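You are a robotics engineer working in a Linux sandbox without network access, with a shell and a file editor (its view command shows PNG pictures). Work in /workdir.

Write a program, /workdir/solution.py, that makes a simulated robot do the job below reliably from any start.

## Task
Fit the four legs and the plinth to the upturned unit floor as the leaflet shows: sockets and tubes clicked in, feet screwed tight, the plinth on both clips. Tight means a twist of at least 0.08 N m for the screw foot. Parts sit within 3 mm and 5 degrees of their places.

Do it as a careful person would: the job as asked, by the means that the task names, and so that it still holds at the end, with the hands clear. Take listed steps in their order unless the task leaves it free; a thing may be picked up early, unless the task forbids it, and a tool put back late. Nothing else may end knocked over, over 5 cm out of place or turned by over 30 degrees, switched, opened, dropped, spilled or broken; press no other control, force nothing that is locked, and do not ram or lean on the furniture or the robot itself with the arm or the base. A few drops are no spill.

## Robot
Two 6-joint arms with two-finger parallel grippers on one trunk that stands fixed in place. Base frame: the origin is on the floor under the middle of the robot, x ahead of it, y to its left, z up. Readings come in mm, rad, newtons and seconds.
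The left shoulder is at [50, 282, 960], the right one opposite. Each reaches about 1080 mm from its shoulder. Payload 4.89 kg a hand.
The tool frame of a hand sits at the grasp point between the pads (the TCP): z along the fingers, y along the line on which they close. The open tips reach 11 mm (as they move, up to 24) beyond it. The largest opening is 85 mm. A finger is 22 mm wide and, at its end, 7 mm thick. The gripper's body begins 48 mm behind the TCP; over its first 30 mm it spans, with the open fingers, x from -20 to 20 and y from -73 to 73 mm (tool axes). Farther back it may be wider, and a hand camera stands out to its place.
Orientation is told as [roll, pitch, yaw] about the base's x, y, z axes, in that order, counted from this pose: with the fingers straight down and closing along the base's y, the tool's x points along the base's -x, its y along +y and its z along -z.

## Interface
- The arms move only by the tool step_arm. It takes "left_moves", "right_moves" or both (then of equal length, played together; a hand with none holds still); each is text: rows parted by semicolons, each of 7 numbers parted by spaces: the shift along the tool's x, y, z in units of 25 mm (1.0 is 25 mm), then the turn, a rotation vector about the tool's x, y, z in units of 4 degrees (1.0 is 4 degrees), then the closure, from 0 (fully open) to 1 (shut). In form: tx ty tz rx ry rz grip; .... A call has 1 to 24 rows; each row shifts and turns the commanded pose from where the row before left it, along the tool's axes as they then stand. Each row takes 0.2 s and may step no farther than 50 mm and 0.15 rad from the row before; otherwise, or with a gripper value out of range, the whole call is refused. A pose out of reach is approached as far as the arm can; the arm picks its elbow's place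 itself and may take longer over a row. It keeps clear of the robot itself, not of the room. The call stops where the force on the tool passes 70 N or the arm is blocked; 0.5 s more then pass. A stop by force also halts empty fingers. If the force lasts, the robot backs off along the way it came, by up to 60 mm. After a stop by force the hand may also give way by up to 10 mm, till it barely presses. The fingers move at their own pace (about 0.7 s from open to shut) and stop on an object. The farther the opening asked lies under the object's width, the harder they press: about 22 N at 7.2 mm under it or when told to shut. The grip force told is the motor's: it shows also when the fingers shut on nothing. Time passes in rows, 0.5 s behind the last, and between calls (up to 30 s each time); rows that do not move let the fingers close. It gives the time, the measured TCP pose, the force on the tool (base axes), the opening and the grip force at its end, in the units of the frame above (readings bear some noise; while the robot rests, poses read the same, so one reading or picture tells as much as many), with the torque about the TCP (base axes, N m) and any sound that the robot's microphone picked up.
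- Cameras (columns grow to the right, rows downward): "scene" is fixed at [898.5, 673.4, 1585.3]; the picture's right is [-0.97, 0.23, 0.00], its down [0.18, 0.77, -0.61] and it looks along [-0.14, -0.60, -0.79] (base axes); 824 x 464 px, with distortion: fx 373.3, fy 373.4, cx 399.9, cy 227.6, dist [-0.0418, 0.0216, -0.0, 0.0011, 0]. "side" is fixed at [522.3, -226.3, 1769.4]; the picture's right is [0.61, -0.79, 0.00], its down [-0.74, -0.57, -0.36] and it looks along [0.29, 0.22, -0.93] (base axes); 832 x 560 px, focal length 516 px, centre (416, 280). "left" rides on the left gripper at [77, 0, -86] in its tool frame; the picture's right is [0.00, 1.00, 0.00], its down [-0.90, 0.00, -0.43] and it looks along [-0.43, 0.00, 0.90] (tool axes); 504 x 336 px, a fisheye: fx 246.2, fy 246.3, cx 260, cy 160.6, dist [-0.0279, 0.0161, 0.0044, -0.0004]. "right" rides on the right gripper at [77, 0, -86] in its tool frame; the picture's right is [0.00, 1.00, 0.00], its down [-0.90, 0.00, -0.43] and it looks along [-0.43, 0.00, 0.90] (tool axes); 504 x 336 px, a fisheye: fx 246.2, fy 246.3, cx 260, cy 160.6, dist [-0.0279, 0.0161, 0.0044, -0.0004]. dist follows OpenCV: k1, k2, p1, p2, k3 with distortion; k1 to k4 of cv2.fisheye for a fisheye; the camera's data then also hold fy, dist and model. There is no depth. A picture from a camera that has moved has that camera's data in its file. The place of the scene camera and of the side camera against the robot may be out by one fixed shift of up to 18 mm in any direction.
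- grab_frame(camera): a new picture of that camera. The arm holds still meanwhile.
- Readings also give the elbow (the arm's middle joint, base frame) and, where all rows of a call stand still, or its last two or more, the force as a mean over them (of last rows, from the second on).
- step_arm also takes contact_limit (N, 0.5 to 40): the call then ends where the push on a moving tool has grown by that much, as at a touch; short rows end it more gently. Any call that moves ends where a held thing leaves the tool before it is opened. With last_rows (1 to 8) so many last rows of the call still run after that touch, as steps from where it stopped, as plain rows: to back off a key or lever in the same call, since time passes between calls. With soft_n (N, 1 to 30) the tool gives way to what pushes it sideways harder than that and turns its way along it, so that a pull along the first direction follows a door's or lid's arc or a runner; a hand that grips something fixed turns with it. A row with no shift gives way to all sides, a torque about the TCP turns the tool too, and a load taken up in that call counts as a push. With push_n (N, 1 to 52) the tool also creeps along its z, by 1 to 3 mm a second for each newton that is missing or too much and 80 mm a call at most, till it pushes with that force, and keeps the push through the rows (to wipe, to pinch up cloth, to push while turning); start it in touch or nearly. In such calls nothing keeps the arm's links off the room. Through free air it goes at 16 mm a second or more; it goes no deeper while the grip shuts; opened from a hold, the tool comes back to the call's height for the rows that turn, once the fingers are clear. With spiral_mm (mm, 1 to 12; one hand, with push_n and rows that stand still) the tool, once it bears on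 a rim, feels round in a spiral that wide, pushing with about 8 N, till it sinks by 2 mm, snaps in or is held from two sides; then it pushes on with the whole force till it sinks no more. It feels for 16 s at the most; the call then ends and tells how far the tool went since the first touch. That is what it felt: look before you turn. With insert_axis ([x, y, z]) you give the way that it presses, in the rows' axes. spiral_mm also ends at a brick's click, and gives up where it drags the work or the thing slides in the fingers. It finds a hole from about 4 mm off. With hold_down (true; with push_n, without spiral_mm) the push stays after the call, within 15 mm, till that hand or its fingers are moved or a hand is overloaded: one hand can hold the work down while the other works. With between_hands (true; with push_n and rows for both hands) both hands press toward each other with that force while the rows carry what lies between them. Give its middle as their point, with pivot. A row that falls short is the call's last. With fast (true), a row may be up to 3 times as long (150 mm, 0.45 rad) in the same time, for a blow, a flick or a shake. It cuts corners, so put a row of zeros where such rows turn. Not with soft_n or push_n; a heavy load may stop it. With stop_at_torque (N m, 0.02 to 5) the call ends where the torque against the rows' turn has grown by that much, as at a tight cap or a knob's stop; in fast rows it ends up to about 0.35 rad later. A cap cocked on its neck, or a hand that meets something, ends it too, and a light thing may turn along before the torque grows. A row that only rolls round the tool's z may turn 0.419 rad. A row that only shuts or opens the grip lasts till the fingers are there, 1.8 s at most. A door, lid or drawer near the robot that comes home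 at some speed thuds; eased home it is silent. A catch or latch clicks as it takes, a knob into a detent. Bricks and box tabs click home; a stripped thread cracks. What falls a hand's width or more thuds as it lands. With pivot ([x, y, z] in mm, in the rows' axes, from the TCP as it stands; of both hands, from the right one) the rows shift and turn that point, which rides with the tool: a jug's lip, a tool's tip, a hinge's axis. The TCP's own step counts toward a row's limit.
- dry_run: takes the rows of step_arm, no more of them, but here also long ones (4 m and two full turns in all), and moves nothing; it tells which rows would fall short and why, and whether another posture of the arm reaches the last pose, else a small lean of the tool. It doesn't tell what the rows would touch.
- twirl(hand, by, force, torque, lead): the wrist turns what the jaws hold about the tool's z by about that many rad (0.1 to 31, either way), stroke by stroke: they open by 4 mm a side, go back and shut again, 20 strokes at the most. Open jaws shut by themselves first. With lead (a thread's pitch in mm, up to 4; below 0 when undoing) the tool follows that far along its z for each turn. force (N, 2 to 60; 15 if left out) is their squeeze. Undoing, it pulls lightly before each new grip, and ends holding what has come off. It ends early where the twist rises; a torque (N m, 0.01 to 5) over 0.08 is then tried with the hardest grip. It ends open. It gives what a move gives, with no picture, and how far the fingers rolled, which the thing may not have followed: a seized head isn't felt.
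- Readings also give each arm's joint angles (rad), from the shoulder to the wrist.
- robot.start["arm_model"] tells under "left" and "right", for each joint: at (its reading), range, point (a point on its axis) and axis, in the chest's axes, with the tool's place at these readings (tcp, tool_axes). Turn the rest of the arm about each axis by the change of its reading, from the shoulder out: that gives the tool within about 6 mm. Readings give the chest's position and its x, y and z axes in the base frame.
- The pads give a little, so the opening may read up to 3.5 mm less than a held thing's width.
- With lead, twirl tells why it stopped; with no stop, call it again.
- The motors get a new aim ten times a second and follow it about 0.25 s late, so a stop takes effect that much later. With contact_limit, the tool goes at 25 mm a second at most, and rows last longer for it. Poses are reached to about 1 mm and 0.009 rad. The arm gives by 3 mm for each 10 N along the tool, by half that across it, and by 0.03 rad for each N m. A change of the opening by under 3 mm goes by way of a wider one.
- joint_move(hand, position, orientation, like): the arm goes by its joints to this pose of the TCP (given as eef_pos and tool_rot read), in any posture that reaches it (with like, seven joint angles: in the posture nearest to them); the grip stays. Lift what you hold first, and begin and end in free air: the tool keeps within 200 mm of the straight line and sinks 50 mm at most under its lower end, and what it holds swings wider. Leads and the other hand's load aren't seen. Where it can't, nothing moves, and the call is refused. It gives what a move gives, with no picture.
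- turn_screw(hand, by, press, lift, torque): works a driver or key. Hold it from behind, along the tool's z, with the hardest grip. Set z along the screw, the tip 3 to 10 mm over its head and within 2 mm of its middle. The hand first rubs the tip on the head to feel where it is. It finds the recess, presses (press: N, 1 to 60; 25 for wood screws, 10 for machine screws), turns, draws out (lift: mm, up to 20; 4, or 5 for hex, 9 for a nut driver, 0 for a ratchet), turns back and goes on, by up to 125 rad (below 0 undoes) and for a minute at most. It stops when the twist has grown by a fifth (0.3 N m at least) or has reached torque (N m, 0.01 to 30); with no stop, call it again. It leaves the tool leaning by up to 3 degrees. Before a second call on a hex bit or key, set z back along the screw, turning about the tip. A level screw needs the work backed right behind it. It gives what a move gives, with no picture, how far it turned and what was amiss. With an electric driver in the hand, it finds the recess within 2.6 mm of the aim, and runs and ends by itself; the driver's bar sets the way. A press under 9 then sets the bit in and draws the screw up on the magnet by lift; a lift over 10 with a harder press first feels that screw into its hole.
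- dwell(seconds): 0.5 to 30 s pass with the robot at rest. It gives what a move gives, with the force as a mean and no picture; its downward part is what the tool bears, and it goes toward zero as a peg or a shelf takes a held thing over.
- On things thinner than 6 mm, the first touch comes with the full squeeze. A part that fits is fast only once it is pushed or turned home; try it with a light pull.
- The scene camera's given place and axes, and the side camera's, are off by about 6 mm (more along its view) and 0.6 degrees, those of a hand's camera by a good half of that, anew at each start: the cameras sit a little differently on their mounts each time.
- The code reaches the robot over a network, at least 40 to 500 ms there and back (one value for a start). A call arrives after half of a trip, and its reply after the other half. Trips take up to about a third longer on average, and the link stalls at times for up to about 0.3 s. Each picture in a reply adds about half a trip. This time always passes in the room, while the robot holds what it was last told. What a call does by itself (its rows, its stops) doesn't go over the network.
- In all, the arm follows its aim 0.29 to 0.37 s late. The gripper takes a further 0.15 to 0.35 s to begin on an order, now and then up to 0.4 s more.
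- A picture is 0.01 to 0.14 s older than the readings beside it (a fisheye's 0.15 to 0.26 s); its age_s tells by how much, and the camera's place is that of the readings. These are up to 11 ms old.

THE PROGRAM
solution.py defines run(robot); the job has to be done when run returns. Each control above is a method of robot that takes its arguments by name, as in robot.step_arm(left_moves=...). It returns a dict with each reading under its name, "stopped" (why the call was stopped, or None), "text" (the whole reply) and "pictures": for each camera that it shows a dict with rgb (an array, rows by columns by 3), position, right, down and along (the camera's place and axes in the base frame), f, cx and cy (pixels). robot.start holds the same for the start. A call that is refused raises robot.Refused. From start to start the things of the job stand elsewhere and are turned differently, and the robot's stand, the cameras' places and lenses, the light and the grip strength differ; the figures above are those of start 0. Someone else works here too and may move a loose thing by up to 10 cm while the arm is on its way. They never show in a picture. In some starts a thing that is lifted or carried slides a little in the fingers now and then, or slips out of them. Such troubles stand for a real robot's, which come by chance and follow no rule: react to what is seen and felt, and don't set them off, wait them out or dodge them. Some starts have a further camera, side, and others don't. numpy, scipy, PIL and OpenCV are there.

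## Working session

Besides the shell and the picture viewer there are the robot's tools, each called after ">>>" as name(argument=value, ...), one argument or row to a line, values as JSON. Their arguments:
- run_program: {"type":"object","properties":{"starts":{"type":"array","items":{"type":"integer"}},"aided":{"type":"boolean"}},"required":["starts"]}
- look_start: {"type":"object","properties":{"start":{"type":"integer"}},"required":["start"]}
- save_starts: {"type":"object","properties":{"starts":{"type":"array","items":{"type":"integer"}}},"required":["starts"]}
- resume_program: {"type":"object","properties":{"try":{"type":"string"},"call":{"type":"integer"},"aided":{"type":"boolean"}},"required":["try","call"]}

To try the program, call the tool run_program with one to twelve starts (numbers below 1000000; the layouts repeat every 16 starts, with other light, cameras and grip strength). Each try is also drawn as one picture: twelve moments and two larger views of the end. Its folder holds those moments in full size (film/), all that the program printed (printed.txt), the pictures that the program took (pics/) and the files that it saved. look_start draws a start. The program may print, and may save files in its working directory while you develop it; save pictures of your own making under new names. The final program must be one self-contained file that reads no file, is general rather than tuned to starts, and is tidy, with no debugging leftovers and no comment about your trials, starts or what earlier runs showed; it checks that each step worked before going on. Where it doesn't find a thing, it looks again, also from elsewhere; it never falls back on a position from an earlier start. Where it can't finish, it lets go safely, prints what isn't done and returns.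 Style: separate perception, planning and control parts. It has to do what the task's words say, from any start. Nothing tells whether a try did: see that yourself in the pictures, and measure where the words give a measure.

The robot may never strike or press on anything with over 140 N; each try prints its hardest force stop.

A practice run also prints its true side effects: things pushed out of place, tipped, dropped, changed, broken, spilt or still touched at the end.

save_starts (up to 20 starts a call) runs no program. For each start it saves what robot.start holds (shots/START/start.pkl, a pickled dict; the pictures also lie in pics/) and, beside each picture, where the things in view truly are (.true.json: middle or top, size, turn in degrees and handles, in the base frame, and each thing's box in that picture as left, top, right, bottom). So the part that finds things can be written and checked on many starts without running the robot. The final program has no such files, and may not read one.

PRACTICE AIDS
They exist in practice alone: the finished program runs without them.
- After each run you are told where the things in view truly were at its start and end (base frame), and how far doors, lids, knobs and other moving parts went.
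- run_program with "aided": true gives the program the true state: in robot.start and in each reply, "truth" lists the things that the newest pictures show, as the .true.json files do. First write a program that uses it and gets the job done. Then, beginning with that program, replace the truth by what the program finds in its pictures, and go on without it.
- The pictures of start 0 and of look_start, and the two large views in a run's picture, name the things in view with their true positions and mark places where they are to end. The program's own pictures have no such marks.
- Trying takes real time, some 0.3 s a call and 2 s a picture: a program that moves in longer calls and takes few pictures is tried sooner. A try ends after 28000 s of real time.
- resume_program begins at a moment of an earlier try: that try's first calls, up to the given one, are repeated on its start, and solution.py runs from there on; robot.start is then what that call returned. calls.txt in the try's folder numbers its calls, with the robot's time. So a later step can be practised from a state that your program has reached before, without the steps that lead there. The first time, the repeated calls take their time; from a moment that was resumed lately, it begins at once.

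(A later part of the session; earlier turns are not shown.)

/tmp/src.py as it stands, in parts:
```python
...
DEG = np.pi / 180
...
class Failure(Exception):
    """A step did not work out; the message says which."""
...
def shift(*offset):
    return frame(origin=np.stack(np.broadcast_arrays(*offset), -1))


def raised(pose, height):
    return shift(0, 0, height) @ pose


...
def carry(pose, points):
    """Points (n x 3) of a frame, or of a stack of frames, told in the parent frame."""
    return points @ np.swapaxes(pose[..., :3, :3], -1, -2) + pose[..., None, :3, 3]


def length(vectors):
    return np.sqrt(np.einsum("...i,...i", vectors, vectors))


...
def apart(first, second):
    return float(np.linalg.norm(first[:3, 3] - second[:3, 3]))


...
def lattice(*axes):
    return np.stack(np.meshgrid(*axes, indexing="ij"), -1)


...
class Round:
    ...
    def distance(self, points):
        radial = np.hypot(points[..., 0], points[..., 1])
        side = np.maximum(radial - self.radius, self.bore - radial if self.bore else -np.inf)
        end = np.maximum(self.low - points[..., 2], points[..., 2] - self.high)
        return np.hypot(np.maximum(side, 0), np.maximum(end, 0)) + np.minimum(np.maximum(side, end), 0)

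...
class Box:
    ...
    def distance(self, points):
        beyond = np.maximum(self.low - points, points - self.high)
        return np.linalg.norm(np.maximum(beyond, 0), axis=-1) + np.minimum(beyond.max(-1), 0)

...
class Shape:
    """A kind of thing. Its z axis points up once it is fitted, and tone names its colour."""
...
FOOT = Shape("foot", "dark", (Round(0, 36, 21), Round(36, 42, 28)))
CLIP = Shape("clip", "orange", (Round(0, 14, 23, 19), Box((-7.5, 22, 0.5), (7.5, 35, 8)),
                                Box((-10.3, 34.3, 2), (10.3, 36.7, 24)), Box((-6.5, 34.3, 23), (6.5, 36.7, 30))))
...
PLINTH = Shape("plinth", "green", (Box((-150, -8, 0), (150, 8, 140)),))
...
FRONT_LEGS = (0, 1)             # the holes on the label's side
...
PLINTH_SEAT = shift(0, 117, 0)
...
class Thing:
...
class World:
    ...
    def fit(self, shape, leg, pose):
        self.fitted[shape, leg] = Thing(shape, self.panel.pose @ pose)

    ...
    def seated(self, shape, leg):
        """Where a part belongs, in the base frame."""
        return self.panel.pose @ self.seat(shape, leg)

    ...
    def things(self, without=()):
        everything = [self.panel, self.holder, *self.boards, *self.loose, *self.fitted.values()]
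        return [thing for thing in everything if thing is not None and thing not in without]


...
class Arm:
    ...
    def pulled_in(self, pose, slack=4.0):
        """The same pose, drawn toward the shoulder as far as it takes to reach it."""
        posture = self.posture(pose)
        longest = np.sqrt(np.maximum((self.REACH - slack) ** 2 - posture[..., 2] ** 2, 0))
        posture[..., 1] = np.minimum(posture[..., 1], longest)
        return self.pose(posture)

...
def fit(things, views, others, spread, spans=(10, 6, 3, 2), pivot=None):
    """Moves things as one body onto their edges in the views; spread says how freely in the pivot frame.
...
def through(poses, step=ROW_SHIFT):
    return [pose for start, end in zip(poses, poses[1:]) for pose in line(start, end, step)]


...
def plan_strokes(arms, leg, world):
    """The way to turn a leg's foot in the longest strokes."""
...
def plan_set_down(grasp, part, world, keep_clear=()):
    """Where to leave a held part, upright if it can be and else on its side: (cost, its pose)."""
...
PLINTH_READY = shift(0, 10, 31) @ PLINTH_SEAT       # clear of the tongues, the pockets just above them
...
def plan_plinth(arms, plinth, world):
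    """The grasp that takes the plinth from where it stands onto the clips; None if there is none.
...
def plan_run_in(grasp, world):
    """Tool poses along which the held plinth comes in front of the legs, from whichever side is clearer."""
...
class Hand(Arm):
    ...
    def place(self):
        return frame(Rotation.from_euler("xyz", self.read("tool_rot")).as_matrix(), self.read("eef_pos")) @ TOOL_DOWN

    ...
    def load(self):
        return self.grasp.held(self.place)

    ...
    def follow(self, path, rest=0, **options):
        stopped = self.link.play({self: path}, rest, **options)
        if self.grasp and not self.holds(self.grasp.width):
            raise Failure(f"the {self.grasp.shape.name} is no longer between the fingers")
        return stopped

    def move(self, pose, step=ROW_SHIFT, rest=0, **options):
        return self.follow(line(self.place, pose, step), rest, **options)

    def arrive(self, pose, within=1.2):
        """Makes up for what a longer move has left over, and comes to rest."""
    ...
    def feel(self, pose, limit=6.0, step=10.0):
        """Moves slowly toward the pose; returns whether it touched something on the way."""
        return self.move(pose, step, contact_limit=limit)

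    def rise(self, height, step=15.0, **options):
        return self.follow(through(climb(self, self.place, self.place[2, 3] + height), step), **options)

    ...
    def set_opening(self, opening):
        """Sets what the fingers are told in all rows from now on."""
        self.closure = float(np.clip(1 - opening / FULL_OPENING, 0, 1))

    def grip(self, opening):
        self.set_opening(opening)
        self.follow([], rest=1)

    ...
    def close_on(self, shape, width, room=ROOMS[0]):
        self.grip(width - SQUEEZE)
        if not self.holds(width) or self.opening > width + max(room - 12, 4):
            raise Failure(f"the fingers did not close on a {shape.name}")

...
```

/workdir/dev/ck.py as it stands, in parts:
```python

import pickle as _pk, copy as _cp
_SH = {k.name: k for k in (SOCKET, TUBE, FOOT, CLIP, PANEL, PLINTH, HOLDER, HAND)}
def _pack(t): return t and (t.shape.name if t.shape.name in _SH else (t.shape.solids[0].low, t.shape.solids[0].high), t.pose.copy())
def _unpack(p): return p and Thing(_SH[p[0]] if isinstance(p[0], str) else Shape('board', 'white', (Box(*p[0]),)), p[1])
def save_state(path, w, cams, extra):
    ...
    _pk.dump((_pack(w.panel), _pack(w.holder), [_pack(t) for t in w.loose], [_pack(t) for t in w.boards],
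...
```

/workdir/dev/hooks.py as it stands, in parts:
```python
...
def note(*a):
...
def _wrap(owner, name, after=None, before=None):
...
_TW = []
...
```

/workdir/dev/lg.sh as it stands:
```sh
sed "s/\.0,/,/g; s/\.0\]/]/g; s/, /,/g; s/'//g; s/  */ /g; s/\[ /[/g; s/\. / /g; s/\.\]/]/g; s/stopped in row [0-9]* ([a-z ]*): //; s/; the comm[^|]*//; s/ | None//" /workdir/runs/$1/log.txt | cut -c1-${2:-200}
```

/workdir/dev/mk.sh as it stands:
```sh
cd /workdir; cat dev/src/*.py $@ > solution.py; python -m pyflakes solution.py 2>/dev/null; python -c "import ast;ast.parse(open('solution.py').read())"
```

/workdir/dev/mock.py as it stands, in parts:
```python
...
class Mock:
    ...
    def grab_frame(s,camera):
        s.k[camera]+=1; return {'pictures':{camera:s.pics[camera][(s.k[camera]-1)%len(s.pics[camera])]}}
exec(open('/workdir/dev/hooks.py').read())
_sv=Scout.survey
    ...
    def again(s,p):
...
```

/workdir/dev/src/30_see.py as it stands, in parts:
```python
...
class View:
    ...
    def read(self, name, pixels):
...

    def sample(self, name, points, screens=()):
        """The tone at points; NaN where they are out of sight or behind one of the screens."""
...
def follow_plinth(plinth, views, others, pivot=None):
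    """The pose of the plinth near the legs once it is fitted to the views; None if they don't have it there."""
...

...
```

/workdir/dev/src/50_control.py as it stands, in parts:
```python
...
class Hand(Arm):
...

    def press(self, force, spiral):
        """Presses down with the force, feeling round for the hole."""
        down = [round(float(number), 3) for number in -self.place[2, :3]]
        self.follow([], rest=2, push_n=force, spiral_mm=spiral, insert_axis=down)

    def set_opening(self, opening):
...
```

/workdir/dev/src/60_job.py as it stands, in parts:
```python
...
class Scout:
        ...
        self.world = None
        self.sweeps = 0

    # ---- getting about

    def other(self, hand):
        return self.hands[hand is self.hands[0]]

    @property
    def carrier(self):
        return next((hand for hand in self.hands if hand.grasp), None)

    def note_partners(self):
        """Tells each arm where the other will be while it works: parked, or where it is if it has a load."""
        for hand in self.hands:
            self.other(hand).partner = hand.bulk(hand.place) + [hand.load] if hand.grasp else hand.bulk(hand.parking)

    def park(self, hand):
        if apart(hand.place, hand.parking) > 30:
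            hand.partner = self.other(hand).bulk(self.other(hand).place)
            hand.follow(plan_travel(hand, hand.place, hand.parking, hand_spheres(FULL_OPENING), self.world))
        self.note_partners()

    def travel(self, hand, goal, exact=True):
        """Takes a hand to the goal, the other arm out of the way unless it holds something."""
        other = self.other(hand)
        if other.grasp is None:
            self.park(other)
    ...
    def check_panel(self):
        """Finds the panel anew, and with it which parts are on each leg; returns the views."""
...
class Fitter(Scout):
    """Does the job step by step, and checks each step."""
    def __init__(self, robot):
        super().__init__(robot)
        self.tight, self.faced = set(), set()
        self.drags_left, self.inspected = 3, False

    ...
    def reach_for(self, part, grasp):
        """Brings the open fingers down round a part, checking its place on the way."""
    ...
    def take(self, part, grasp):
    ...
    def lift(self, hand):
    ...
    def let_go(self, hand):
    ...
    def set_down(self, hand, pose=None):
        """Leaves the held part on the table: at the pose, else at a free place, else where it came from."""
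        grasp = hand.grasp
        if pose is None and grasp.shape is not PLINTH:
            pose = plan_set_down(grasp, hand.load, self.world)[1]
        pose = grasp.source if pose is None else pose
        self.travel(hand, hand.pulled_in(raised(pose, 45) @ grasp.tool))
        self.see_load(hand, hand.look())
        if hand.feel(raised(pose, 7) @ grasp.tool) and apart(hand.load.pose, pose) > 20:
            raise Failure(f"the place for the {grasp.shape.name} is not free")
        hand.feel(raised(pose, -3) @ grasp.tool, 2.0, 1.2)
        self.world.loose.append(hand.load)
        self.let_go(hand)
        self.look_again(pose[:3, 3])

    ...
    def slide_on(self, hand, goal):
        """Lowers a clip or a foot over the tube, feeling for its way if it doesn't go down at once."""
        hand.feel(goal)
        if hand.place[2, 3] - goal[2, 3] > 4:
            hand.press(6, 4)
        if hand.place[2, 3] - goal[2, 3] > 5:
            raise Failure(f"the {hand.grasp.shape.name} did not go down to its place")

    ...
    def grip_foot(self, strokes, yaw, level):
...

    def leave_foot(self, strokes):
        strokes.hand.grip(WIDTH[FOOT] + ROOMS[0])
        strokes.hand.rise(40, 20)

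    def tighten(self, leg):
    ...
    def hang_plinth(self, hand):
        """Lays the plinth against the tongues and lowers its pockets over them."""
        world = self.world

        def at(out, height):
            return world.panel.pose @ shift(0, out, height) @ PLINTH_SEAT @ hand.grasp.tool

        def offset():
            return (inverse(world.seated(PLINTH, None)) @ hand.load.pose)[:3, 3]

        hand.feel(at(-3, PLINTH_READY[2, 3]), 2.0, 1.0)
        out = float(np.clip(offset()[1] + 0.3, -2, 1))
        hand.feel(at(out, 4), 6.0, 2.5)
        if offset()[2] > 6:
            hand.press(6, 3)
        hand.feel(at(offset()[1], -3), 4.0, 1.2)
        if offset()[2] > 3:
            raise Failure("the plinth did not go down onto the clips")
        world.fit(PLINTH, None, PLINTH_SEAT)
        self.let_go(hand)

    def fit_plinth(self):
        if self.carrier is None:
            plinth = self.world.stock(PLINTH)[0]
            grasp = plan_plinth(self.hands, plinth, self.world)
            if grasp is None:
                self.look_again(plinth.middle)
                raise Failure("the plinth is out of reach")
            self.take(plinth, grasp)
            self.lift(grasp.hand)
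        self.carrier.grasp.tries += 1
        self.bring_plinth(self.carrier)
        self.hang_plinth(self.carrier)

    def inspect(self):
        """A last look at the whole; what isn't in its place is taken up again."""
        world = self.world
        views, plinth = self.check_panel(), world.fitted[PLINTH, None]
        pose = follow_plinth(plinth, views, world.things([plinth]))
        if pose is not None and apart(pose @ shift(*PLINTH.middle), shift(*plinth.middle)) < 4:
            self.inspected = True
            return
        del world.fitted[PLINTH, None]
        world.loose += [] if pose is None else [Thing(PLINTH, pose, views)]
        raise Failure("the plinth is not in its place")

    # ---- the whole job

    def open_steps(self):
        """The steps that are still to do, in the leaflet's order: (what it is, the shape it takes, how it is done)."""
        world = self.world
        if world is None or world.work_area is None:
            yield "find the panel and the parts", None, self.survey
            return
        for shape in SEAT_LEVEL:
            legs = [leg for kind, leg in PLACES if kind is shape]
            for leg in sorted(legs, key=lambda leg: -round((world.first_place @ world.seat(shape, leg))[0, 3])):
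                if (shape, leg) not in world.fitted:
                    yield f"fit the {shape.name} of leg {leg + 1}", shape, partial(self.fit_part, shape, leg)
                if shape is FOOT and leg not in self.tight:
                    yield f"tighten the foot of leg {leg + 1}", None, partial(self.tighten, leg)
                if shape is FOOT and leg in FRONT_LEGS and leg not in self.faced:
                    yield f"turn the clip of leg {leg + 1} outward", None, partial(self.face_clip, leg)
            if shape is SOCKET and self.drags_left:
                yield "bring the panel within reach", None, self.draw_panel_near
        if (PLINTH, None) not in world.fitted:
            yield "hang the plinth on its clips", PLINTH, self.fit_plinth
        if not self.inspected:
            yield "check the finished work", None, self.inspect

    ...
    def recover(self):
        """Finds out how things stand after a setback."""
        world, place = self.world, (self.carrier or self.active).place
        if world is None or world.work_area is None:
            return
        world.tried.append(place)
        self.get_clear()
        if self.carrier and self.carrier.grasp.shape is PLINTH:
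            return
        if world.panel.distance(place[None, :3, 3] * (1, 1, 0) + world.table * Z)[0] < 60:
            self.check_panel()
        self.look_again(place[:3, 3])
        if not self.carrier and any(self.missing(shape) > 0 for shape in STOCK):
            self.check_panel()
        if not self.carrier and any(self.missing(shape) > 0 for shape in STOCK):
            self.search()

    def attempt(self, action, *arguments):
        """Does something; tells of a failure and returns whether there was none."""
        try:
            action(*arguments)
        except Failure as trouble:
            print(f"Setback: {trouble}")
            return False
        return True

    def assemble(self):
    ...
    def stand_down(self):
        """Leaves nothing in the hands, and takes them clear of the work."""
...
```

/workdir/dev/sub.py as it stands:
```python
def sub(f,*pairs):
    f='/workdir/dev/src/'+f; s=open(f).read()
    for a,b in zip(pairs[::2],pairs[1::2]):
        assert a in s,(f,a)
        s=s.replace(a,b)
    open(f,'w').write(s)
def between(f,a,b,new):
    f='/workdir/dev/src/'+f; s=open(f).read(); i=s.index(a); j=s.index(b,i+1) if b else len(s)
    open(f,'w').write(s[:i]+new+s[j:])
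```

```bash
cd /workdir; cat > /tmp/e.py <<'E'
exec(open('/workdir/dev/sub.py').read())
open('/workdir/dev/src/30_see.py','a').write('''

def clip_is_askew(leg, views, world):
    """Whether the views show that a clip's arm, whose tongue the plinth hides, does not point outward."""
    seat = world.seated(CLIP, leg)
    screens = world.things([world.fitted[CLIP, leg]]) + [Thing(Shape("collar", "orange", CLIP.solids[:1]), seat)]
    arm = carry(seat, lattice((-5, 0, 5), (27, 30, 33), (2, 5)).reshape(-1, 3))
    values = np.array([view.sample("orange", arm, screens) for view in views])
    return np.isfinite(values).sum() >= 10 and np.nanmean(values) < 0.25
''')
between('60_job.py','    def inspect(self):','    # ---- the whole job','''    def unhang_plinth(self):
        """Lifts the plinth off the clips."""
        world, plinth = self.world, self.world.fitted[PLINTH, None]
        grasp = plan_plinth(self.hands, plinth, world)
        if grasp is None:
            raise Failure("the plinth is out of reach")
        self.reach_for(plinth, grasp)
        grasp.hand.close_on(PLINTH, grasp.width, grasp.room)
        del world.fitted[PLINTH, None]
        grasp.hand.grasp = grasp
        self.withdraw_plinth(grasp.hand)

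    def withdraw_plinth(self, hand):
        """Takes the held plinth away from the legs, the way that it came."""
        height = max(PLINTH_READY[2, 3] + self.world.panel.pose[2, 3] - hand.load.pose[2, 3], 0)
        way = through([hand.place, raised(hand.place, height)] + plan_run_in(hand.grasp, self.world)[::-1], 10)
        if hand.follow(way, contact_limit=15):
            raise Failure("the plinth does not come free")

    def inspect(self):
        """A last look at the whole; a plinth that is not in its place on both clips is taken off again."""
        world = self.world
        views, plinth = self.check_panel(), world.fitted[PLINTH, None]
        pose = follow_plinth(plinth, views, world.things([plinth]))
        if pose is None:
            raise Failure("the plinth is not to be seen on its clips")
        plinth.pose, plinth.views = pose, views
        offset = length(plinth.middle - Thing(PLINTH, world.seated(PLINTH, None)).middle)
        self.inspected = offset < 4 and not any(clip_is_askew(leg, views, world) for leg in FRONT_LEGS)
        if not self.inspected and self.rehangs_left:
            self.rehangs_left -= 1
            self.unhang_plinth()
            self.faced.clear()

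''')
sub('60_job.py',
'''                if shape is FOOT and leg in FRONT_LEGS and leg not in self.faced:
                    yield f"turn the clip of leg {leg + 1} outward", None, partial(self.face_clip, leg)
''','',
'''        if (PLINTH, None) not in world.fitted:
            yield "hang''','''        if (PLINTH, None) not in world.fitted:
            for leg in sorted(set(FRONT_LEGS) - self.faced):
                yield f"turn the clip of leg {leg + 1} outward", None, partial(self.face_clip, leg)
            yield "hang''',
'self.drags_left, self.inspected = 3, False','self.drags_left, self.rehangs_left, self.inspected = 3, 2, False',
'''        if pose is None and grasp.shape is not PLINTH:
            pose = plan_set_down(grasp, hand.load, self.world)[1]
        pose = grasp.source if pose is None else pose
''','''        if grasp.shape is PLINTH:
            pose = self.plinth_stand
            self.faced.clear()
            if apart(hand.load.pose, self.world.seated(PLINTH, None)) < 60:
                self.withdraw_plinth(hand)
        elif pose is None:
            pose = plan_set_down(grasp, hand.load, self.world)[1]
        pose = grasp.source if pose is None else pose
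''',
'''            self.take(plinth, grasp)
            self.lift(grasp.hand)
        self.carrier''','''            self.take(plinth, grasp)
            self.plinth_stand = grasp.source
            self.lift(grasp.hand)
        self.carrier''',
'''        self.tight, self.faced = set(), set()
''','''        self.tight, self.faced, self.plinth_stand = set(), set(), None
''',
'''            return
        if world.panel.distance(place''','''            return
        self.faced.clear()
        if world.panel.distance(place''')
E
python /tmp/e.py; python dev/shadow.py
cat > dev/x1.py <<'E'

RESUME='/workdir/runs/029_start270/ck864.pkl'
def _feet(s):
    T = s.link.robot.grab_frame(camera='scene').get('truth') or []
    note('  true', [(t['name'][-4:], t['centre'], t['tilt']) for t in T if t['name'][-4:] in ('foot', 'cket') and length(np.array(t['centre'][:2])-(627,86))<20])
def _run(robot):
    s=Fitter(robot); s.note_partners(); _feet(s)
    st=plan_strokes(s.hands,3,s.world); h=st.hand; note(h.name, st.seat[:3,3], st.lean)
    h.set_opening(72); y=st.first-40*DEG
    s.travel(h, st.at(y,32)); h.feel(st.at(y,0)); h.arrive(st.at(y,0),.8)
    # lean it on purpose, then try the ways
    def spoil(dx,dy):
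        h.close_on(FOOT,56); h.move(shift(dx,dy,0)@h.place,1,rest=2); note('spoilt',h.read('wrist_force')); h.grip(72); h.arrive(st.at(st.yaw,0),.8); _feet(s)
    h.close_on(FOOT,56); _feet(s); note(h.place[:3,3],h.read('wrist_force'),h.read('moment'))
    h.follow([],rest=10,push_n=15,soft_n=1); note('soft',h.place[:3,3],h.read('wrist_force'),h.read('moment')); _feet(s)
    h.grip(72); _feet(s); h.arrive(st.at(st.yaw,0),.8)
    for d in ((3,0),(0,3),(-2,-2)):
        spoil(*d)
        h.close_on(FOOT,56); h.follow([],rest=10,push_n=20,soft_n=1); note('soft',h.place[:3,3],h.read('wrist_force'),h.read('moment'))
        h.grip(72); _feet(s); h.arrive(st.at(st.yaw,0),.8)
    for d in ((3,0),(0,3),(-2,-2)):
        spoil(*d)
        s.grip_foot(st,st.first-85*DEG,0); s.grip_foot(st,st.first,0); h.grip(72); note('twice'); _feet(s)
    h.rise(50)
E
bash dev/mk.sh dev/ck.py dev/hooks.py dev/x1.py; grep -n "^86[345] " runs/029_start270/calls.txt | cut -c1-150
```

```text
unused set() []
long lines []
863:863 1612.4 s step_arm
864:864 1612.5 s grab_frame
865:865 1617.0 s step_arm
```

>>> resume_program(
  try="029_start270",
  call=864,
  aided=true,
)

```text
start 270: the program ran to its end; ended at 1742 s after 103 calls; force stops 0; side effects: none; picture: runs/030_start270/film.png
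truly, at the start (base frame, mm): unit floor panel middle [725.0, 17.0, 731.0], turned -178.0 degrees; plinth clip middle [804.0, -202.0, 735.0], turned 8.0 degrees; plinth clip middle [827.0, -313.0, 735.0], turned 171.0 degrees; sage plinth middle [760.0, -401.0, 796.0], turned -180.0 degrees; leg socket middle [645.0, 345.0, 747.0], turned -90.0 degrees; leg socket middle [572.0, 225.0, 741.0], turned 112.0 degrees; leg socket middle [721.0, 411.0, 741.0], turned -171.0 degrees; leg socket middle [1084.0, 181.0, 741.0], turned 27.0 degrees; leg tube middle [809.0, 303.0, 782.0], turned 106.0 degrees; leg tube middle [974.0, 73.0, 782.0], turned 5.0 degrees; leg tube middle [966.0, 154.0, 782.0], turned -18.0 degrees; leg tube middle [816.0, 395.0, 782.0], turned -178.0 degrees; screw foot middle [605.0, -204.0, 741.0], turned 23.0 degrees; screw foot middle [629.0, -330.0, 741.0], turned 60.0 degrees; screw foot middle [725.0, -215.0, 741.0], turned -82.0 degrees; screw foot middle [731.0, -330.0, 741.0], turned -61.0 degrees
truly, at the end (base frame, mm): unit floor panel middle [725.0, 18.0, 731.0], turned -178.0 degrees; plinth clip middle [634.0, -65.0, 785.0], turned -178.0 degrees; plinth clip middle [830.0, -55.0, 785.0], turned -130.0 degrees; sage plinth middle [760.0, -401.0, 796.0], turned -180.0 degrees; leg socket middle [823.0, -50.0, 749.0], turned 116.0 degrees; leg socket middle [634.0, -58.0, 749.0], turned -39.0 degrees; leg socket middle [817.0, 94.0, 749.0], turned 116.0 degrees; leg socket middle [627.0, 86.0, 749.0], turned -36.0 degrees; leg tube middle [634.0, -58.0, 808.0], turned -54.0 degrees; leg tube middle [626.0, 85.0, 808.0], turned -41.0 degrees; leg tube middle [817.0, 94.0, 808.0], turned -68.0 degrees; leg tube middle [824.0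, -50.0, 808.0], turned 15.0 degrees; screw foot middle [817.0, 94.0, 869.0], turned 8.0 degrees; screw foot middle [824.0, -51.0, 869.0], turned -39.0 degrees; screw foot middle [625.0, 85.0, 870.0], turned 28.0 degrees; screw foot middle [634.0, -58.0, 869.0], turned -170.0 degrees
```

```bash
cd /workdir; bash dev/lg.sh 030_start270 220 | head -60
```

```text
[865 t0] true [(cket,[627,86,749],1),(foot,[625,85,870],1)]
[865 t0] right [624.18 85.74 847.84] 0.0
[872 t1626] true [(cket,[627,86,749],1),(foot,[625,85,870],1)]
[872 t1626] [624.7 85.3 893.9] [-0.6 0.2 1 ] [-0.05 0.06 -0.04]
[873 t1629] soft [625.1 85.7 893.7] [0.3 0.2 15.6] [-0.05 0.05 0.03]
[874 t1629] true [(cket,[627,86,749],1),(foot,[625,86,870],1)]
[876 t1631] true [(cket,[627,86,749],1),(foot,[626,86,870],1)]
[880 t1636] spoilt [-1.9 0.7 -0.6]
[883 t1639] true [(cket,[627,86,749],0),(foot,[627,85,870],0)]
[885 t1643] soft [625.2 86.8 893.8] [-0.3 1.4 19.6] [-0.04 0.04 -0.03]
[887 t1646] true [(cket,[627,86,749],0),(foot,[627,85,869],0)]
[892 t1652] spoilt [1 -3.3 1 ]
[895 t1654] true [(cket,[627,86,749],1),(foot,[626,87,870],1)]
[897 t1659] soft [625.7 87 893.3] [1.7 0.2 18.7] [0.05 0.07 0 ]
[899 t1661] true [(cket,[627,86,749],0),(foot,[627,86,869],0)]
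[903 t1666] spoilt [2.4 2.5 1.8]
[908 t1671] true [(cket,[627,86,749],1),(foot,[626,85,870],1)]
[910 t1675] soft [624.7 86.5 893.5] [1.1 -0.3 19.4] [-0.04 -0.01 0.01]
[912 t1677] true [(cket,[627,86,749],0),(foot,[627,85,869],0)]
[917 t1684] spoilt [-3.3 0.7 0 ]
[921 t1687] true [(cket,[628,86,749],0),(foot,[628,85,869],0)]
[931 t1700] twice
[932 t1700] true [(cket,[627,86,749],1),(foot,[626,86,870],1)]
[934 t1703] spoilt [2.3 -3.7 -1.6]
[938 t1707] true [(cket,[627,86,749],1),(foot,[626,87,870],1)]
[947 t1719] twice
[948 t1719] true [(cket,[627,86,749],1),(foot,[625,85,870],1)]
[950 t1722] spoilt [4.3 2 0.2]
[955 t1727] true [(cket,[627,86,749],1),(foot,[625,85,870],1)]
[965 t1740] twice
[966 t1740] true [(cket,[627,86,749],1),(foot,[625,85,870],1)]
[967 t1742] END
```

```bash
cd /workdir; cat > /tmp/e.py <<'E'
exec(open('/workdir/dev/sub.py').read())
sub('50_control.py','''    def press(self, force, spiral):
        """Presses down with the force, feeling round for the hole."""
        down = [round(float(number), 3) for number in -self.place[2, :3]]
        self.follow([], rest=2, push_n=force, spiral_mm=spiral, insert_axis=down)
''','''    @property
    def downward(self):
        return [round(float(number), 3) for number in -self.place[2, :3]]

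    def press(self, force, spiral):
        """Presses down with the force, feeling round for the hole."""
        self.follow([], rest=2, push_n=force, spiral_mm=spiral, insert_axis=self.downward)

    def bear_down(self, force):
        """Presses down with the force, and gives way to all sides."""
        self.follow([], rest=10, push_n=force, soft_n=1, insert_axis=self.downward)
''')
sub('60_job.py','''    def leave_foot(self, strokes):
''','''    def leave_foot(self, strokes):
        """Lets go of a foot, after a push that lays its socket flat and so leaves the leg plumb."""
        strokes.hand.bear_down(20)
''')
E
python /tmp/e.py; python dev/shadow.py
cat > dev/x1.py <<'E'

RESUME='/workdir/runs/029_start270/ck864.pkl'
_wrap(Hand, 'bear_down', lambda o, h, *a: note('  bear', h.place[:3, 3].round(1), h.read('wrist_force'), h.read('moment')))
_wrap(G, 'clip_is_askew', lambda o, l, *a: note('  askew', l, o))
def _run(robot):
    s=Fitter(robot); s.tight.discard(3)
    s.assemble(); s.stand_down(); note([n for n,_,_ in s.open_steps()])
E
bash dev/mk.sh dev/ck.py dev/hooks.py dev/x1.py
```

```text
unused set() []
long lines []
```

>>> resume_program(
  try="029_start270",
  call=864,
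  aided=true,
)

```text
start 270: the program ran to its end; ended at 2976 s after 711 calls; force stops 0; side effects: none; picture: runs/031_start270/film.png
truly, at the start (base frame, mm): unit floor panel middle [725.0, 17.0, 731.0], turned -178.0 degrees; plinth clip middle [804.0, -202.0, 735.0], turned 8.0 degrees; plinth clip middle [827.0, -313.0, 735.0], turned 171.0 degrees; sage plinth middle [760.0, -401.0, 796.0], turned -180.0 degrees; leg socket middle [645.0, 345.0, 747.0], turned -90.0 degrees; leg socket middle [572.0, 225.0, 741.0], turned 112.0 degrees; leg socket middle [721.0, 411.0, 741.0], turned -171.0 degrees; leg socket middle [1084.0, 181.0, 741.0], turned 27.0 degrees; leg tube middle [809.0, 303.0, 782.0], turned 106.0 degrees; leg tube middle [974.0, 73.0, 782.0], turned 5.0 degrees; leg tube middle [966.0, 154.0, 782.0], turned -18.0 degrees; leg tube middle [816.0, 395.0, 782.0], turned -178.0 degrees; screw foot middle [605.0, -204.0, 741.0], turned 23.0 degrees; screw foot middle [629.0, -330.0, 741.0], turned 60.0 degrees; screw foot middle [725.0, -215.0, 741.0], turned -82.0 degrees; screw foot middle [731.0, -330.0, 741.0], turned -61.0 degrees
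truly, at the end (base frame, mm): unit floor panel middle [725.0, 18.0, 731.0], turned -178.0 degrees; plinth clip middle [634.0, -65.0, 785.0], turned -178.0 degrees; plinth clip middle [824.0, -57.0, 785.0], turned -176.0 degrees; sage plinth middle [763.0, -481.0, 746.0], turned -180.0 degrees; leg socket middle [823.0, -50.0, 749.0], turned 69.0 degrees; leg socket middle [634.0, -58.0, 749.0], turned -39.0 degrees; leg socket middle [817.0, 94.0, 749.0], turned 116.0 degrees; leg socket middle [627.0, 86.0, 749.0], turned -157.0 degrees; leg tube middle [634.0, -58.0, 808.0], turned -54.0 degrees; leg tube middle [626.0, 86.0, 808.0], turned -161.0 degrees; leg tube middle [817.0, 94.0, 808.0], turned -68.0 degrees; leg tube middle [823.0, -50.0, 808.0], turned -32.0 degrees; screw foot middle [817.0, 94.0, 869.0], turned 8.0 degrees; screw foot middle [824.0, -50.0, 869.0], turned -89.0 degrees; screw foot middle [626.0, 86.0, 870.0], turned -102.0 degrees; screw foot middle [634.0, -58.0, 869.0], turned -170.0 degrees
Setback: things round the plinth are no longer as they were
```

```bash
cd /workdir; bash dev/lg.sh 031_start270 260 | grep -v onleg | head -90
```

```text
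[864 t0] STEP tighten the foot of leg 4
[880 t1643] bear [624.6 86 894.1] [0.4 0.4 20.3] [0.04 0.09 -0.04]
[882 t1646] turns right 0 90:15 20:17 20:9
[889 t1663] STEP hang the plinth on its clips
[889 t1663] PICK plinth [761 -404 796] T0 right lean 0 cost 0.6 open 32.0
[892 t1669] see True plinth [761 -400 796] err[1.1 1.4 -0.2] T0/0 dyaw-0.0
[896 t1674] see True plinth [761 -400 795] err[1.1 1.4 -0.6] T0/0 dyaw-0.0
[911 t1714] panel True panel [726 18 731] err[0.8 -0.1 -0.2] T0/0 dyaw0.4
[911 t1714] plinth plinth [727 -105 842] err[1.4 0.7 0.5] T0/1 dyaw0.4 -> plinth [726 -105 841] err[0.5 0.6 0 ] T1/1 dyaw0.4
[915 t1721] ! the force on the tool changed by as much as was asked; the 
[915 t1721] feel 2.0 True [0.48 0 0.73] [-0.7 1.2 -4.7]
[917 t1726] ! the force on the tool changed by as much as was asked; the 
[917 t1726] feel 4.0 True [0.42 0.37 3.23] [0.1 -1.8 -1.3]
[919 t1730] STEP check the finished work
[934 t1770] panel True panel [726 18 731] err[0.8 -0.1 -0.2] T0/0 dyaw0.4
[934 t1770] checked panel [726 18 731] err[0.8 -0.1 -0.2] T0/0 dyaw0.4 s0 s2 s1 s3 t0 t2 t1 t3 c0 c1 f0 f2 f1 f3 pNone
[934 t1770] plinth plinth [730 -95 810] err[-0.5 -1 -0.2] T0/0 dyaw0.4 -> plinth [731 -94 810] err[0.2 -0 -0.4] T0/0 dyaw0.5
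[934 t1770] askew 0 True
[934 t1770] PICK plinth [731 -98 810] T0 right lean 28 cost -91.7 open 33.88409442474598
[938 t1782] see True plinth [731 -94 810] err[0.2 0.2 -0.2] T0/0 dyaw0.6
[942 t1787] see False plinth [731 -94 810] err[0.2 0.2 -0.2] T0/0 dyaw0.6
[942 t1787] SAYS Setback: things round the plinth are no longer as they were
[959 t1828] panel True panel [726 18 731] err[0.8 -0.1 -0.2] T0/0 dyaw0.4
[959 t1828] checked panel [726 18 731] err[0.8 -0.1 -0.2] T0/0 dyaw0.4 s0 s2 s1 s3 t0 t2 t1 t3 c0 c1 f0 f2 f1 f3 pNone
[975 t1867] again [727 -99 887] [0,0,0,0,0] []
[975 t1867] STEP check the finished work
[988 t1901] panel True panel [726 18 731] err[0.8 -0.1 -0.2] T0/0 dyaw0.4
[988 t1901] checked panel [726 18 731] err[0.8 -0.1 -0.2] T0/0 dyaw0.4 s0 s2 s1 s3 t0 t2 t1 t3 c0 c1 f0 f2 f1 f3 pNone
[988 t1901] plinth plinth [731 -94 810] err[0.2 0.2 -0.2] T0/0 dyaw0.6 -> plinth [731 -94 810] err[0.4 0.1 -0.4] T0/0 dyaw0.5
[988 t1901] askew 0 True
[988 t1901] PICK plinth [732 -98 810] T0 right lean -28 cost -91.1 open 33.88409442474598
[993 t1916] see True plinth [731 -94 810] err[0.4 0.2 -0.3] T0/0 dyaw0.5
[997 t1921] see True plinth [731 -94 810] err[0.3 0.4 -0.1] T0/0 dyaw0.4
[1000 t1938] STEP turn the clip of leg 1 outward
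[1000 t1938] SETDOWN plinth False
[1005 t1952] held plinth [762 -399 840] err[-0.5 -2.8 -0.2] T0/3 dyaw0.1 -> [-3.4 -2.6 -1.4] T2/3 dyaw0.3
[1006 t1954] ! the force on the tool changed by as much as was asked; the 
[1007 t1955] ! the force on the tool changed by as much as was asked; the 
[1007 t1955] feel 2.0 True [1.08 -1.01 19.63] [-0.2 -0.2 -3.5]
[1024 t2000] again [761 -404 725] [0,0,0,0,1] []
[1024 t2000] STEP turn the clip of leg 1 outward
[1033 t2026] clip 48.2 clip [830 -54 785] err[0.7 0.8 0.2] T0/0 dyaw-0.4
[1047 t2051] bear [823.4 -50 893.8] [-0.3 0 19.9] [0.07 0.04 -0.08]
[1049 t2054] turns right 0 38:11
[1049 t2054] STEP turn the clip of leg 1 outward
[1055 t2065] clip 13.3 clip [826 -56 785] err[-0.2 0.7 -0.1] T0/0 dyaw-0.4
[1069 t2089] bear [823.9 -49.9 893.9] [-1 0.6 20.2] [0.02 0.03 0 ]
[1071 t2092] turns right 0 13:15
[1071 t2092] STEP turn the clip of leg 1 outward
[1078 t2107] clip 1.6 clip [825 -56 785] err[0.5 0.8 -0.5] T0/0 dyaw-0.0
[1078 t2107] STEP turn the clip of leg 2 outward
[1085 t2125] clip -1.1 clip [634 -64 785] err[-0.3 0.6 -0 ] T0/0 dyaw-0.7
[1085 t2125] STEP hang the plinth on its clips
[1098 t2159] panel True panel [726 18 731] err[0.8 -0.1 -0.2] T0/0 dyaw0.4
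[1098 t2159] checked panel [726 18 731] err[0.8 -0.1 -0.2] T0/0 dyaw0.4 s0 s2 s1 s3 t0 t2 t1 t3 c0 c1 f0 f2 f1 f3
[1121 t2187] search [0,0,0,0,1] []
[1121 t2187] STEP hang the plinth on its clips
[1136 t2226] panel True panel [726 18 731] err[1.2 0.1 -0.2] T0/0 dyaw0.5
[1136 t2226] checked panel [726 18 731] err[1.2 0.1 -0.2] T0/0 dyaw0.5 s0 s2 s1 s3 t0 t2 t1 t3 c0 c1 f0 f2 f1 f3
[1159 t2253] search [0,0,0,0,1] []
[1159 t2253] STEP hang the plinth on its clips
[1173 t2289] panel True panel [726 18 731] err[1.2 0.1 -0.2] T0/0 dyaw0.5
[1173 t2289] checked panel [726 18 731] err[1.2 0.1 -0.2] T0/0 dyaw0.5 s0 s2 s1 s3 t0 t2 t1 t3 c0 c1 f0 f2 f1 f3
[1196 t2316] search [0,0,0,0,1] []
[1196 t2316] STEP hang the plinth on its clips
[1211 t2356] panel True panel [726 18 731] err[1.2 0.1 -0.2] T0/0 dyaw0.5
[1211 t2356] checked panel [726 18 731] err[1.2 0.1 -0.2] T0/0 dyaw0.5 s0 s2 s1 s3 t0 t2 t1 t3 c0 c1 f0 f2 f1 f3
[1234 t2383] search [0,0,0,0,1] []
[1234 t2383] STEP hang the plinth on its clips
[1248 t2419] panel True panel [726 18 731] err[1.2 0.1 -0.2] T0/0 dyaw0.5
[1248 t2419] checked panel [726 18 731] err[1.2 0.1 -0.2] T0/0 dyaw0.5 s0 s2 s1 s3 t0 t2 t1 t3 c0 c1 f0 f2 f1 f3
[1271 t2447] search [0,0,0,0,1] []
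[1271 t2447] STEP hang the plinth on its clips
[1286 t2486] panel True panel [726 18 731] err[1.2 0.1 -0.2] T0/0 dyaw0.5
[1286 t2486] checked panel [726 18 731] err[1.2 0.1 -0.2] T0/0 dyaw0.5 s0 s2 s1 s3 t0 t2 t1 t3 c0 c1 f0 f2 f1 f3
[1309 t2513] search [0,0,0,0,1] []
[1309 t2513] STEP hang the plinth on its clips
[1324 t2551] panel True panel [726 18 731] err[1.2 0.1 -0.2] T0/0 dyaw0.5
[1324 t2551] checked panel [726 18 731] err[1.2 0.1 -0.2] T0/0 dyaw0.5 s0 s2 s1 s3 t0 t2 t1 t3 c0 c1 f0 f2 f1 f3
[1347 t2578] search [0,0,0,0,1] []
[1347 t2578] STEP hang the plinth on its clips
[1362 t2618] panel True panel [726 18 731] err[1.2 0.1 -0.2] T0/0 dyaw0.5
[1362 t2618] checked panel [726 18 731] err[1.2 0.1 -0.2] T0/0 dyaw0.5 s0 s2 s1 s3 t0 t2 t1 t3 c0 c1 f0 f2 f1 f3
[1385 t2645] search [0,0,0,0,1] []
[1385 t2645] STEP hang the plinth on its clips
[1399 t2681] panel True panel [726 18 731] err[1.2 0.1 -0.2] T0/0 dyaw0.5
[1399 t2681] checked panel [726 18 731] err[1.2 0.1 -0.2] T0/0 dyaw0.5 s0 s2 s1 s3 t0 t2 t1 t3 c0 c1 f0 f2 f1 f3
[1422 t2709] search [0,0,0,0,1] []
[1422 t2709] STEP hang the plinth on its clips
[1437 t2748] panel True panel [726 18 731] err[1.2 0.1 -0.2] T0/0 dyaw0.5
```

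```bash
cd /workdir; cat > /tmp/e.py <<'E'
exec(open('/workdir/dev/sub.py').read())
sub('60_job.py',
'''        if grasp.shape is PLINTH:
            pose = self.plinth_stand
            self.faced.clear()
            if apart(hand.load.pose, self.world.seated(PLINTH, None)) < 60:
                self.withdraw_plinth(hand)
        elif pose is None:
            pose =''','''        if grasp.shape is PLINTH:
            return self.put_plinth_back(hand)
        if pose is None:
            pose =''',
'''            self.plinth_stand = grasp.source
''','',
'self.tight, self.faced, self.plinth_stand = set(), set(), None','self.tight, self.faced, self.plinth_grasp = set(), set(), None',
'''        world.fit(PLINTH, None, PLINTH_SEAT)
''','''        world.fit(PLINTH, None, PLINTH_SEAT)
        self.plinth_grasp = hand.grasp
''',
'"""Lowers a clip or a foot over the tube, feeling for its way if it doesn\'t go down at once."""',
'"""Lowers a part over a tube or into a slot, feeling for its way if it doesn\'t go down at once."""',
'bear_down(20)','bear_down(25)',
'''            self.unhang_plinth()
            self.faced.clear()
''','''            self.retake_plinth()
''')
between('60_job.py','    def unhang_plinth(self):','    def inspect(self):','''    def retake_plinth(self):
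        """Takes hold of the hanging plinth again, so that the clips can be seen to."""
        world, grasp = self.world, self.plinth_grasp
        self.reach_for(world.fitted[PLINTH, None], grasp)
        grasp.hand.close_on(PLINTH, grasp.width, grasp.room)
        del world.fitted[PLINTH, None]
        grasp.hand.grasp = grasp
        self.faced.clear()

    def put_plinth_back(self, hand):
        """Takes the held plinth away from the legs the way that it came, and stands it where it stood."""
        world, grasp = self.world, hand.grasp
        if apart(hand.load.pose, world.seated(PLINTH, None)) < 60:
            way = plan_run_in(grasp, world)[::-1]
            unhooked = raised(hand.place, max(way[0][2, 3] - hand.place[2, 3], 0))
            if hand.follow(through([hand.place, unhooked] + way, 10), contact_limit=15):
                raise Failure("the plinth does not come free")
        self.travel(hand, hand.pulled_in(raised(grasp.source, 45) @ grasp.tool))
        self.slide_on(hand, grasp.source @ grasp.tool)
        world.loose.append(hand.load)
        self.faced.clear()
        self.let_go(hand)

''')
E
python /tmp/e.py; python dev/shadow.py; bash dev/mk.sh dev/ck.py dev/hooks.py dev/x1.py; sed -i 's/^def _run(robot):/MOST_TRIES=5\ndef _run(robot):/' dev/x1.py;  bash dev/mk.sh dev/ck.py dev/hooks.py dev/x1.py
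```

```text
unused set() []
long lines []
```

>>> resume_program(
  try="029_start270",
  call=864,
  aided=true,
)

```text
start 270: the program ran to its end; ended at 2087 s after 216 calls; force stops 0; side effects: none; picture: runs/032_start270/film.png
truly, at the start (base frame, mm): unit floor panel middle [725.0, 17.0, 731.0], turned -178.0 degrees; plinth clip middle [804.0, -202.0, 735.0], turned 8.0 degrees; plinth clip middle [827.0, -313.0, 735.0], turned 171.0 degrees; sage plinth middle [760.0, -401.0, 796.0], turned -180.0 degrees; leg socket middle [645.0, 345.0, 747.0], turned -90.0 degrees; leg socket middle [572.0, 225.0, 741.0], turned 112.0 degrees; leg socket middle [721.0, 411.0, 741.0], turned -171.0 degrees; leg socket middle [1084.0, 181.0, 741.0], turned 27.0 degrees; leg tube middle [809.0, 303.0, 782.0], turned 106.0 degrees; leg tube middle [974.0, 73.0, 782.0], turned 5.0 degrees; leg tube middle [966.0, 154.0, 782.0], turned -18.0 degrees; leg tube middle [816.0, 395.0, 782.0], turned -178.0 degrees; screw foot middle [605.0, -204.0, 741.0], turned 23.0 degrees; screw foot middle [629.0, -330.0, 741.0], turned 60.0 degrees; screw foot middle [725.0, -215.0, 741.0], turned -82.0 degrees; screw foot middle [731.0, -330.0, 741.0], turned -61.0 degrees
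truly, at the end (base frame, mm): unit floor panel middle [725.0, 18.0, 731.0], turned -178.0 degrees; plinth clip middle [634.0, -65.0, 785.0], turned -178.0 degrees; plinth clip middle [824.0, -57.0, 785.0], turned -177.0 degrees; sage plinth middle [730.0, -95.0, 810.0], turned -177.0 degrees; leg socket middle [823.0, -50.0, 749.0], turned 68.0 degrees; leg socket middle [634.0, -58.0, 749.0], turned -39.0 degrees; leg socket middle [817.0, 94.0, 749.0], turned 116.0 degrees; leg socket middle [627.0, 86.0, 749.0], turned -157.0 degrees; leg tube middle [634.0, -58.0, 808.0], turned -54.0 degrees; leg tube middle [627.0, 86.0, 808.0], turned -161.0 degrees; leg tube middle [817.0, 94.0, 808.0], turned -68.0 degrees; leg tube middle [823.0, -50.0, 808.0], turned -33.0 degrees; screw foot middle [817.0, 94.0, 869.0], turned 8.0 degrees; screw foot middle [823.0, -50.0, 869.0], turned -90.0 degrees; screw foot middle [627.0, 86.0, 869.0], turned -102.0 degrees; screw foot middle [634.0, -58.0, 869.0], turned -170.0 degrees
```

```bash
cd /workdir; bash dev/lg.sh 032_start270 330 | grep -v "onleg\|panel True\|checked" | head -70
```

```text
[864 t0] STEP tighten the foot of leg 4
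[881 t1644] bear [626.6 86.2 892.9] [0.8 -0.7 25.6] [0 0.07 0.09]
[883 t1647] turns right 0 90:16 20:11 20:13
[890 t1664] STEP hang the plinth on its clips
[890 t1664] PICK plinth [761 -404 796] T0 right lean 0 cost 0.6 open 32.0
[893 t1670] see True plinth [761 -400 796] err[1.1 1.4 -0.2] T0/0 dyaw0.0
[897 t1675] see True plinth [761 -400 796] err[1.1 1.4 -0.4] T0/0 dyaw0.0
[912 t1714] plinth plinth [727 -105 841] err[1.1 -0.4 0.3] T0/1 dyaw-0.3 -> plinth [727 -105 841] err[0.6 -0.5 0.3] T1/1 dyaw-0.3
[914 t1719] feel 2.0 False [-1.9 -1.01 -0.39] [0.3 -0.9 -4.3]
[916 t1724] ! the force on the tool changed by as much as was asked; the 
[916 t1724] feel 4.0 True [0.34 0.55 3.01] [0.6 -2.6 -3.7]
[918 t1728] STEP check the finished work
[933 t1768] plinth plinth [731 -95 810] err[0.9 -1.2 -0.2] T0/0 dyaw-0.6 -> plinth [731 -94 810] err[1.1 -0.1 -0.2] T0/0 dyaw-0.4
[933 t1768] askew 0 True
[933 t1768] PICK plinth [731 -98 810] T0 right lean 0 cost 0.6 open 32.0
[938 t1781] see True plinth [731 -94 810] err[0.9 0.4 0.2] T0/0 dyaw-0.3
[942 t1785] see True plinth [731 -93 810] err[0.7 0.7 0.5] T0/0 dyaw-0.4
[943 t1787] STEP turn the clip of leg 1 outward
[943 t1787] SETDOWN plinth False
[950 t1812] STEP turn the clip of leg 1 outward
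[956 t1829] clip 47.4 clip [830 -55 785] err[-0.1 0.1 0.4] T0/0 dyaw-0.3
[972 t1857] bear [824.8 -49.8 892.4] [-0.2 0.5 24.7] [0.11 -0.27 0.01]
[974 t1860] turns right 0 37:11
[974 t1860] STEP turn the clip of leg 1 outward
[980 t1871] clip 10.2 clip [825 -57 785] err[0.4 1.2 -0.1] T0/0 dyaw0.6
[995 t1895] bear [823.9 -50.5 892.5] [0.1 -1.9 24.5] [0.01 0.02 0.03]
[997 t1898] turns right 0 10:12
[997 t1898] STEP turn the clip of leg 1 outward
[1004 t1913] clip 5.0 clip [825 -57 785] err[0.6 1.2 -0.4] T0/0 dyaw1.4
[1020 t1940] bear [824 -49.3 893.3] [-0.8 0.3 25.1] [0.12 -0.07 -0.02]
[1022 t1943] turns right 0 5:-2
[1022 t1943] STEP turn the clip of leg 1 outward
[1029 t1958] clip 0.1 clip [824 -57 785] err[0 1 -0.3] T0/0 dyaw0.5
[1029 t1958] STEP turn the clip of leg 2 outward
[1036 t1978] clip 0.5 clip [634 -64 785] err[0.1 0.6 -0 ] T0/0 dyaw0.8
[1036 t1978] STEP hang the plinth on its clips
[1036 t1978] PICK plinth [762 -404 796] T0 right lean 28 cost 1.0 open 32.0
[1039 t1982] see True plinth [761 -400 796] err[1.4 1.5 -0.2] T0/0 dyaw-0.1
[1044 t1988] see True plinth [762 -400 795] err[1.9 1.3 -0.6] T0/0 dyaw-0.2
[1058 t2027] plinth plinth [732 -105 841] err[1.9 0.2 0 ] T0/0 dyaw0.3 -> plinth [732 -105 841] err[1.7 0.2 0.4] T0/0 dyaw0.3
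[1060 t2032] ! the force on the tool changed by as much as was asked; the 
[1060 t2032] feel 2.0 True [-0.47 -1.86 -0.49] [0 -0.1 -4.6]
[1062 t2036] ! the force on the tool changed by as much as was asked; the 
[1062 t2036] feel 4.0 True [-0.17 -0.53 3.21] [0.8 -0.5 -2.1]
[1064 t2040] STEP check the finished work
[1079 t2080] plinth plinth [731 -95 810] err[1 -0.1 -0.2] T0/0 dyaw-0.6 -> plinth [731 -95 810] err[0.9 0.4 -0.1] T0/0 dyaw-0.3
[1079 t2080] askew 0 False
[1079 t2080] askew 1 False
[1080 t2086] []
[1080 t2086] END
```

```bash
cd /workdir; cat > /tmp/e.py <<'E'
exec(open('/workdir/dev/sub.py').read())
sub('60_job.py','''        """Does something; tells of a failure and returns whether there was none."""
        try:
            action(*arguments)
        except Failure as trouble:
''','''        """Does something; tells of a failure, or of pictures that no fit can use, and returns whether all went well."""
        try:
            action(*arguments)
        except (Failure, ValueError, IndexError) as trouble:
''')
open('/workdir/dev/hooks.py','a').write('''_wrap(Hand, 'bear_down', lambda o, h, *a: _TW.append(f"bear{h.read('wrist_force')[2]:.0f}"))
_wrap(G, 'clip_is_askew', lambda o, l, *a: o and note('  ASKEW', l))
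''')
E
python /tmp/e.py; python dev/shadow.py; cat dev/mock.py | head -70
```

```text
unused set() []
long lines []
"""control-flow smoke test: ideal kinematics, perception stubbed, random failures"""
import sys,os
os.makedirs('/tmp/mock',exist_ok=True); os.chdir('/tmp/mock')
exec(open('/workdir/dev/t4.py').read().split("if __name__")[0])
S=int(sys.argv[1]); P=float(sys.argv[2]); rng=np.random.default_rng(int(sys.argv[3]) if len(sys.argv)>3 else 0)
log,T,st=pickle.load(open(f'/workdir/runs/010_start{S}/survey.pkl','rb'))
class Mock:
    class Refused(Exception): pass
    def __init__(s):
        s.start=dict(st,pictures={}); s.r=dict(st); s.n=0; s.pics={h:[p for g,p,w in log if g==h] for h in ('left','right')}; s.k={'left':0,'right':0}
        s.pose={h:frame(Rotation.from_euler('xyz',st[h+'_tool_rot']).as_matrix(),st[h+'_eef_pos'])@TOOL_DOWN for h in s.pics}; s.t=0
    def step_arm(s,**k):
        s.r=dict(s.r,stopped=None,heard=None,text='')
        for h in s.pose:
            if h+'_moves' not in k: continue
            rows=np.array([[float(x) for x in r.split()] for r in k[h+'_moves'].split(';')]); assert len(rows)<=24; s.t+=.2*len(rows)+.7
            for r in rows:
                assert length(r[:3])<=2 and (length(r[3:6])*4*DEG<=.15 or length(r[3:5])<1e-2 and abs(r[5])*4*DEG<.419),r
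                s.pose[h]=s.pose[h]@frame(Rotation.from_rotvec(r[3:6]*4*DEG).as_matrix(),r[:3]*25)
            w=85*(1-rows[-1,6]); s.r[h+'_width']=w+12*any(abs(w+12-x)<.1 for x in (46,37,56,16,58,42))
            if 'push_n' in k: s.r.update(stopped='sank',heard='snap' if rng.random()>3*P else None)
            s.r[h+'_moment']=[0,0,.14 if rng.random()<.7 else .03]
            s.r[h+'_eef_pos']=s.pose[h][:3,3]; s.r[h+'_tool_rot']=Rotation.from_matrix((s.pose[h]@TOOL_DOWN)[:3,:3]).as_euler('xyz')
            if F.hands[h=='right'].slack(s.pose[h])<-3: print('OUT OF REACH',h,s.pose[h][:3,3])
        if rng.random()<P/3 and F.world and F.world.work_area is not None: s.r['heard']='thud'
        s.r['t']=s.t; return s.r
    def grab_frame(s,camera):
        s.k[camera]+=1; return {'pictures':{camera:s.pics[camera][(s.k[camera]-1)%len(s.pics[camera])]}}
exec(open('/workdir/dev/hooks.py').read())
_sv=Scout.survey
def survey(s):
    global follow_part,gone_parts,follow_panel,seek_panel,follow_held,follow_plinth,find_on_leg,find_tongue,share_in_view,find_parts
    _sv(s); print('survey',len(s.world.loose)); known=list(s.world.loose)
    follow_part=lambda *a: rng.random()>P; gone_parts=lambda *a: []; follow_panel=lambda *a: rng.random()>P; seek_panel=lambda *a: True
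    follow_held=follow_plinth=lambda p,*a: p.pose; share_in_view=lambda *a: 0
    find_on_leg=lambda k,l,v,w: w.fitted.get((k,l)); find_tongue=lambda c,*a: (c.pose,1)
    la=Scout.look_again
    def again(s,p):
        keep=list(s.world.loose); la(s,p); s.world.loose=keep
    Scout.look_again=again; find_parts=lambda *a: []
Scout.survey=survey
_i=Fitter.__init__
def init(s,r): global F; F=s; _i(s,r)
Fitter.__init__=init
m=Mock(); t0=time.time(); run(m); print(f'sim {m.t:.0f}s cpu {time.time()-t0:.0f}s', _S['calls'])
```

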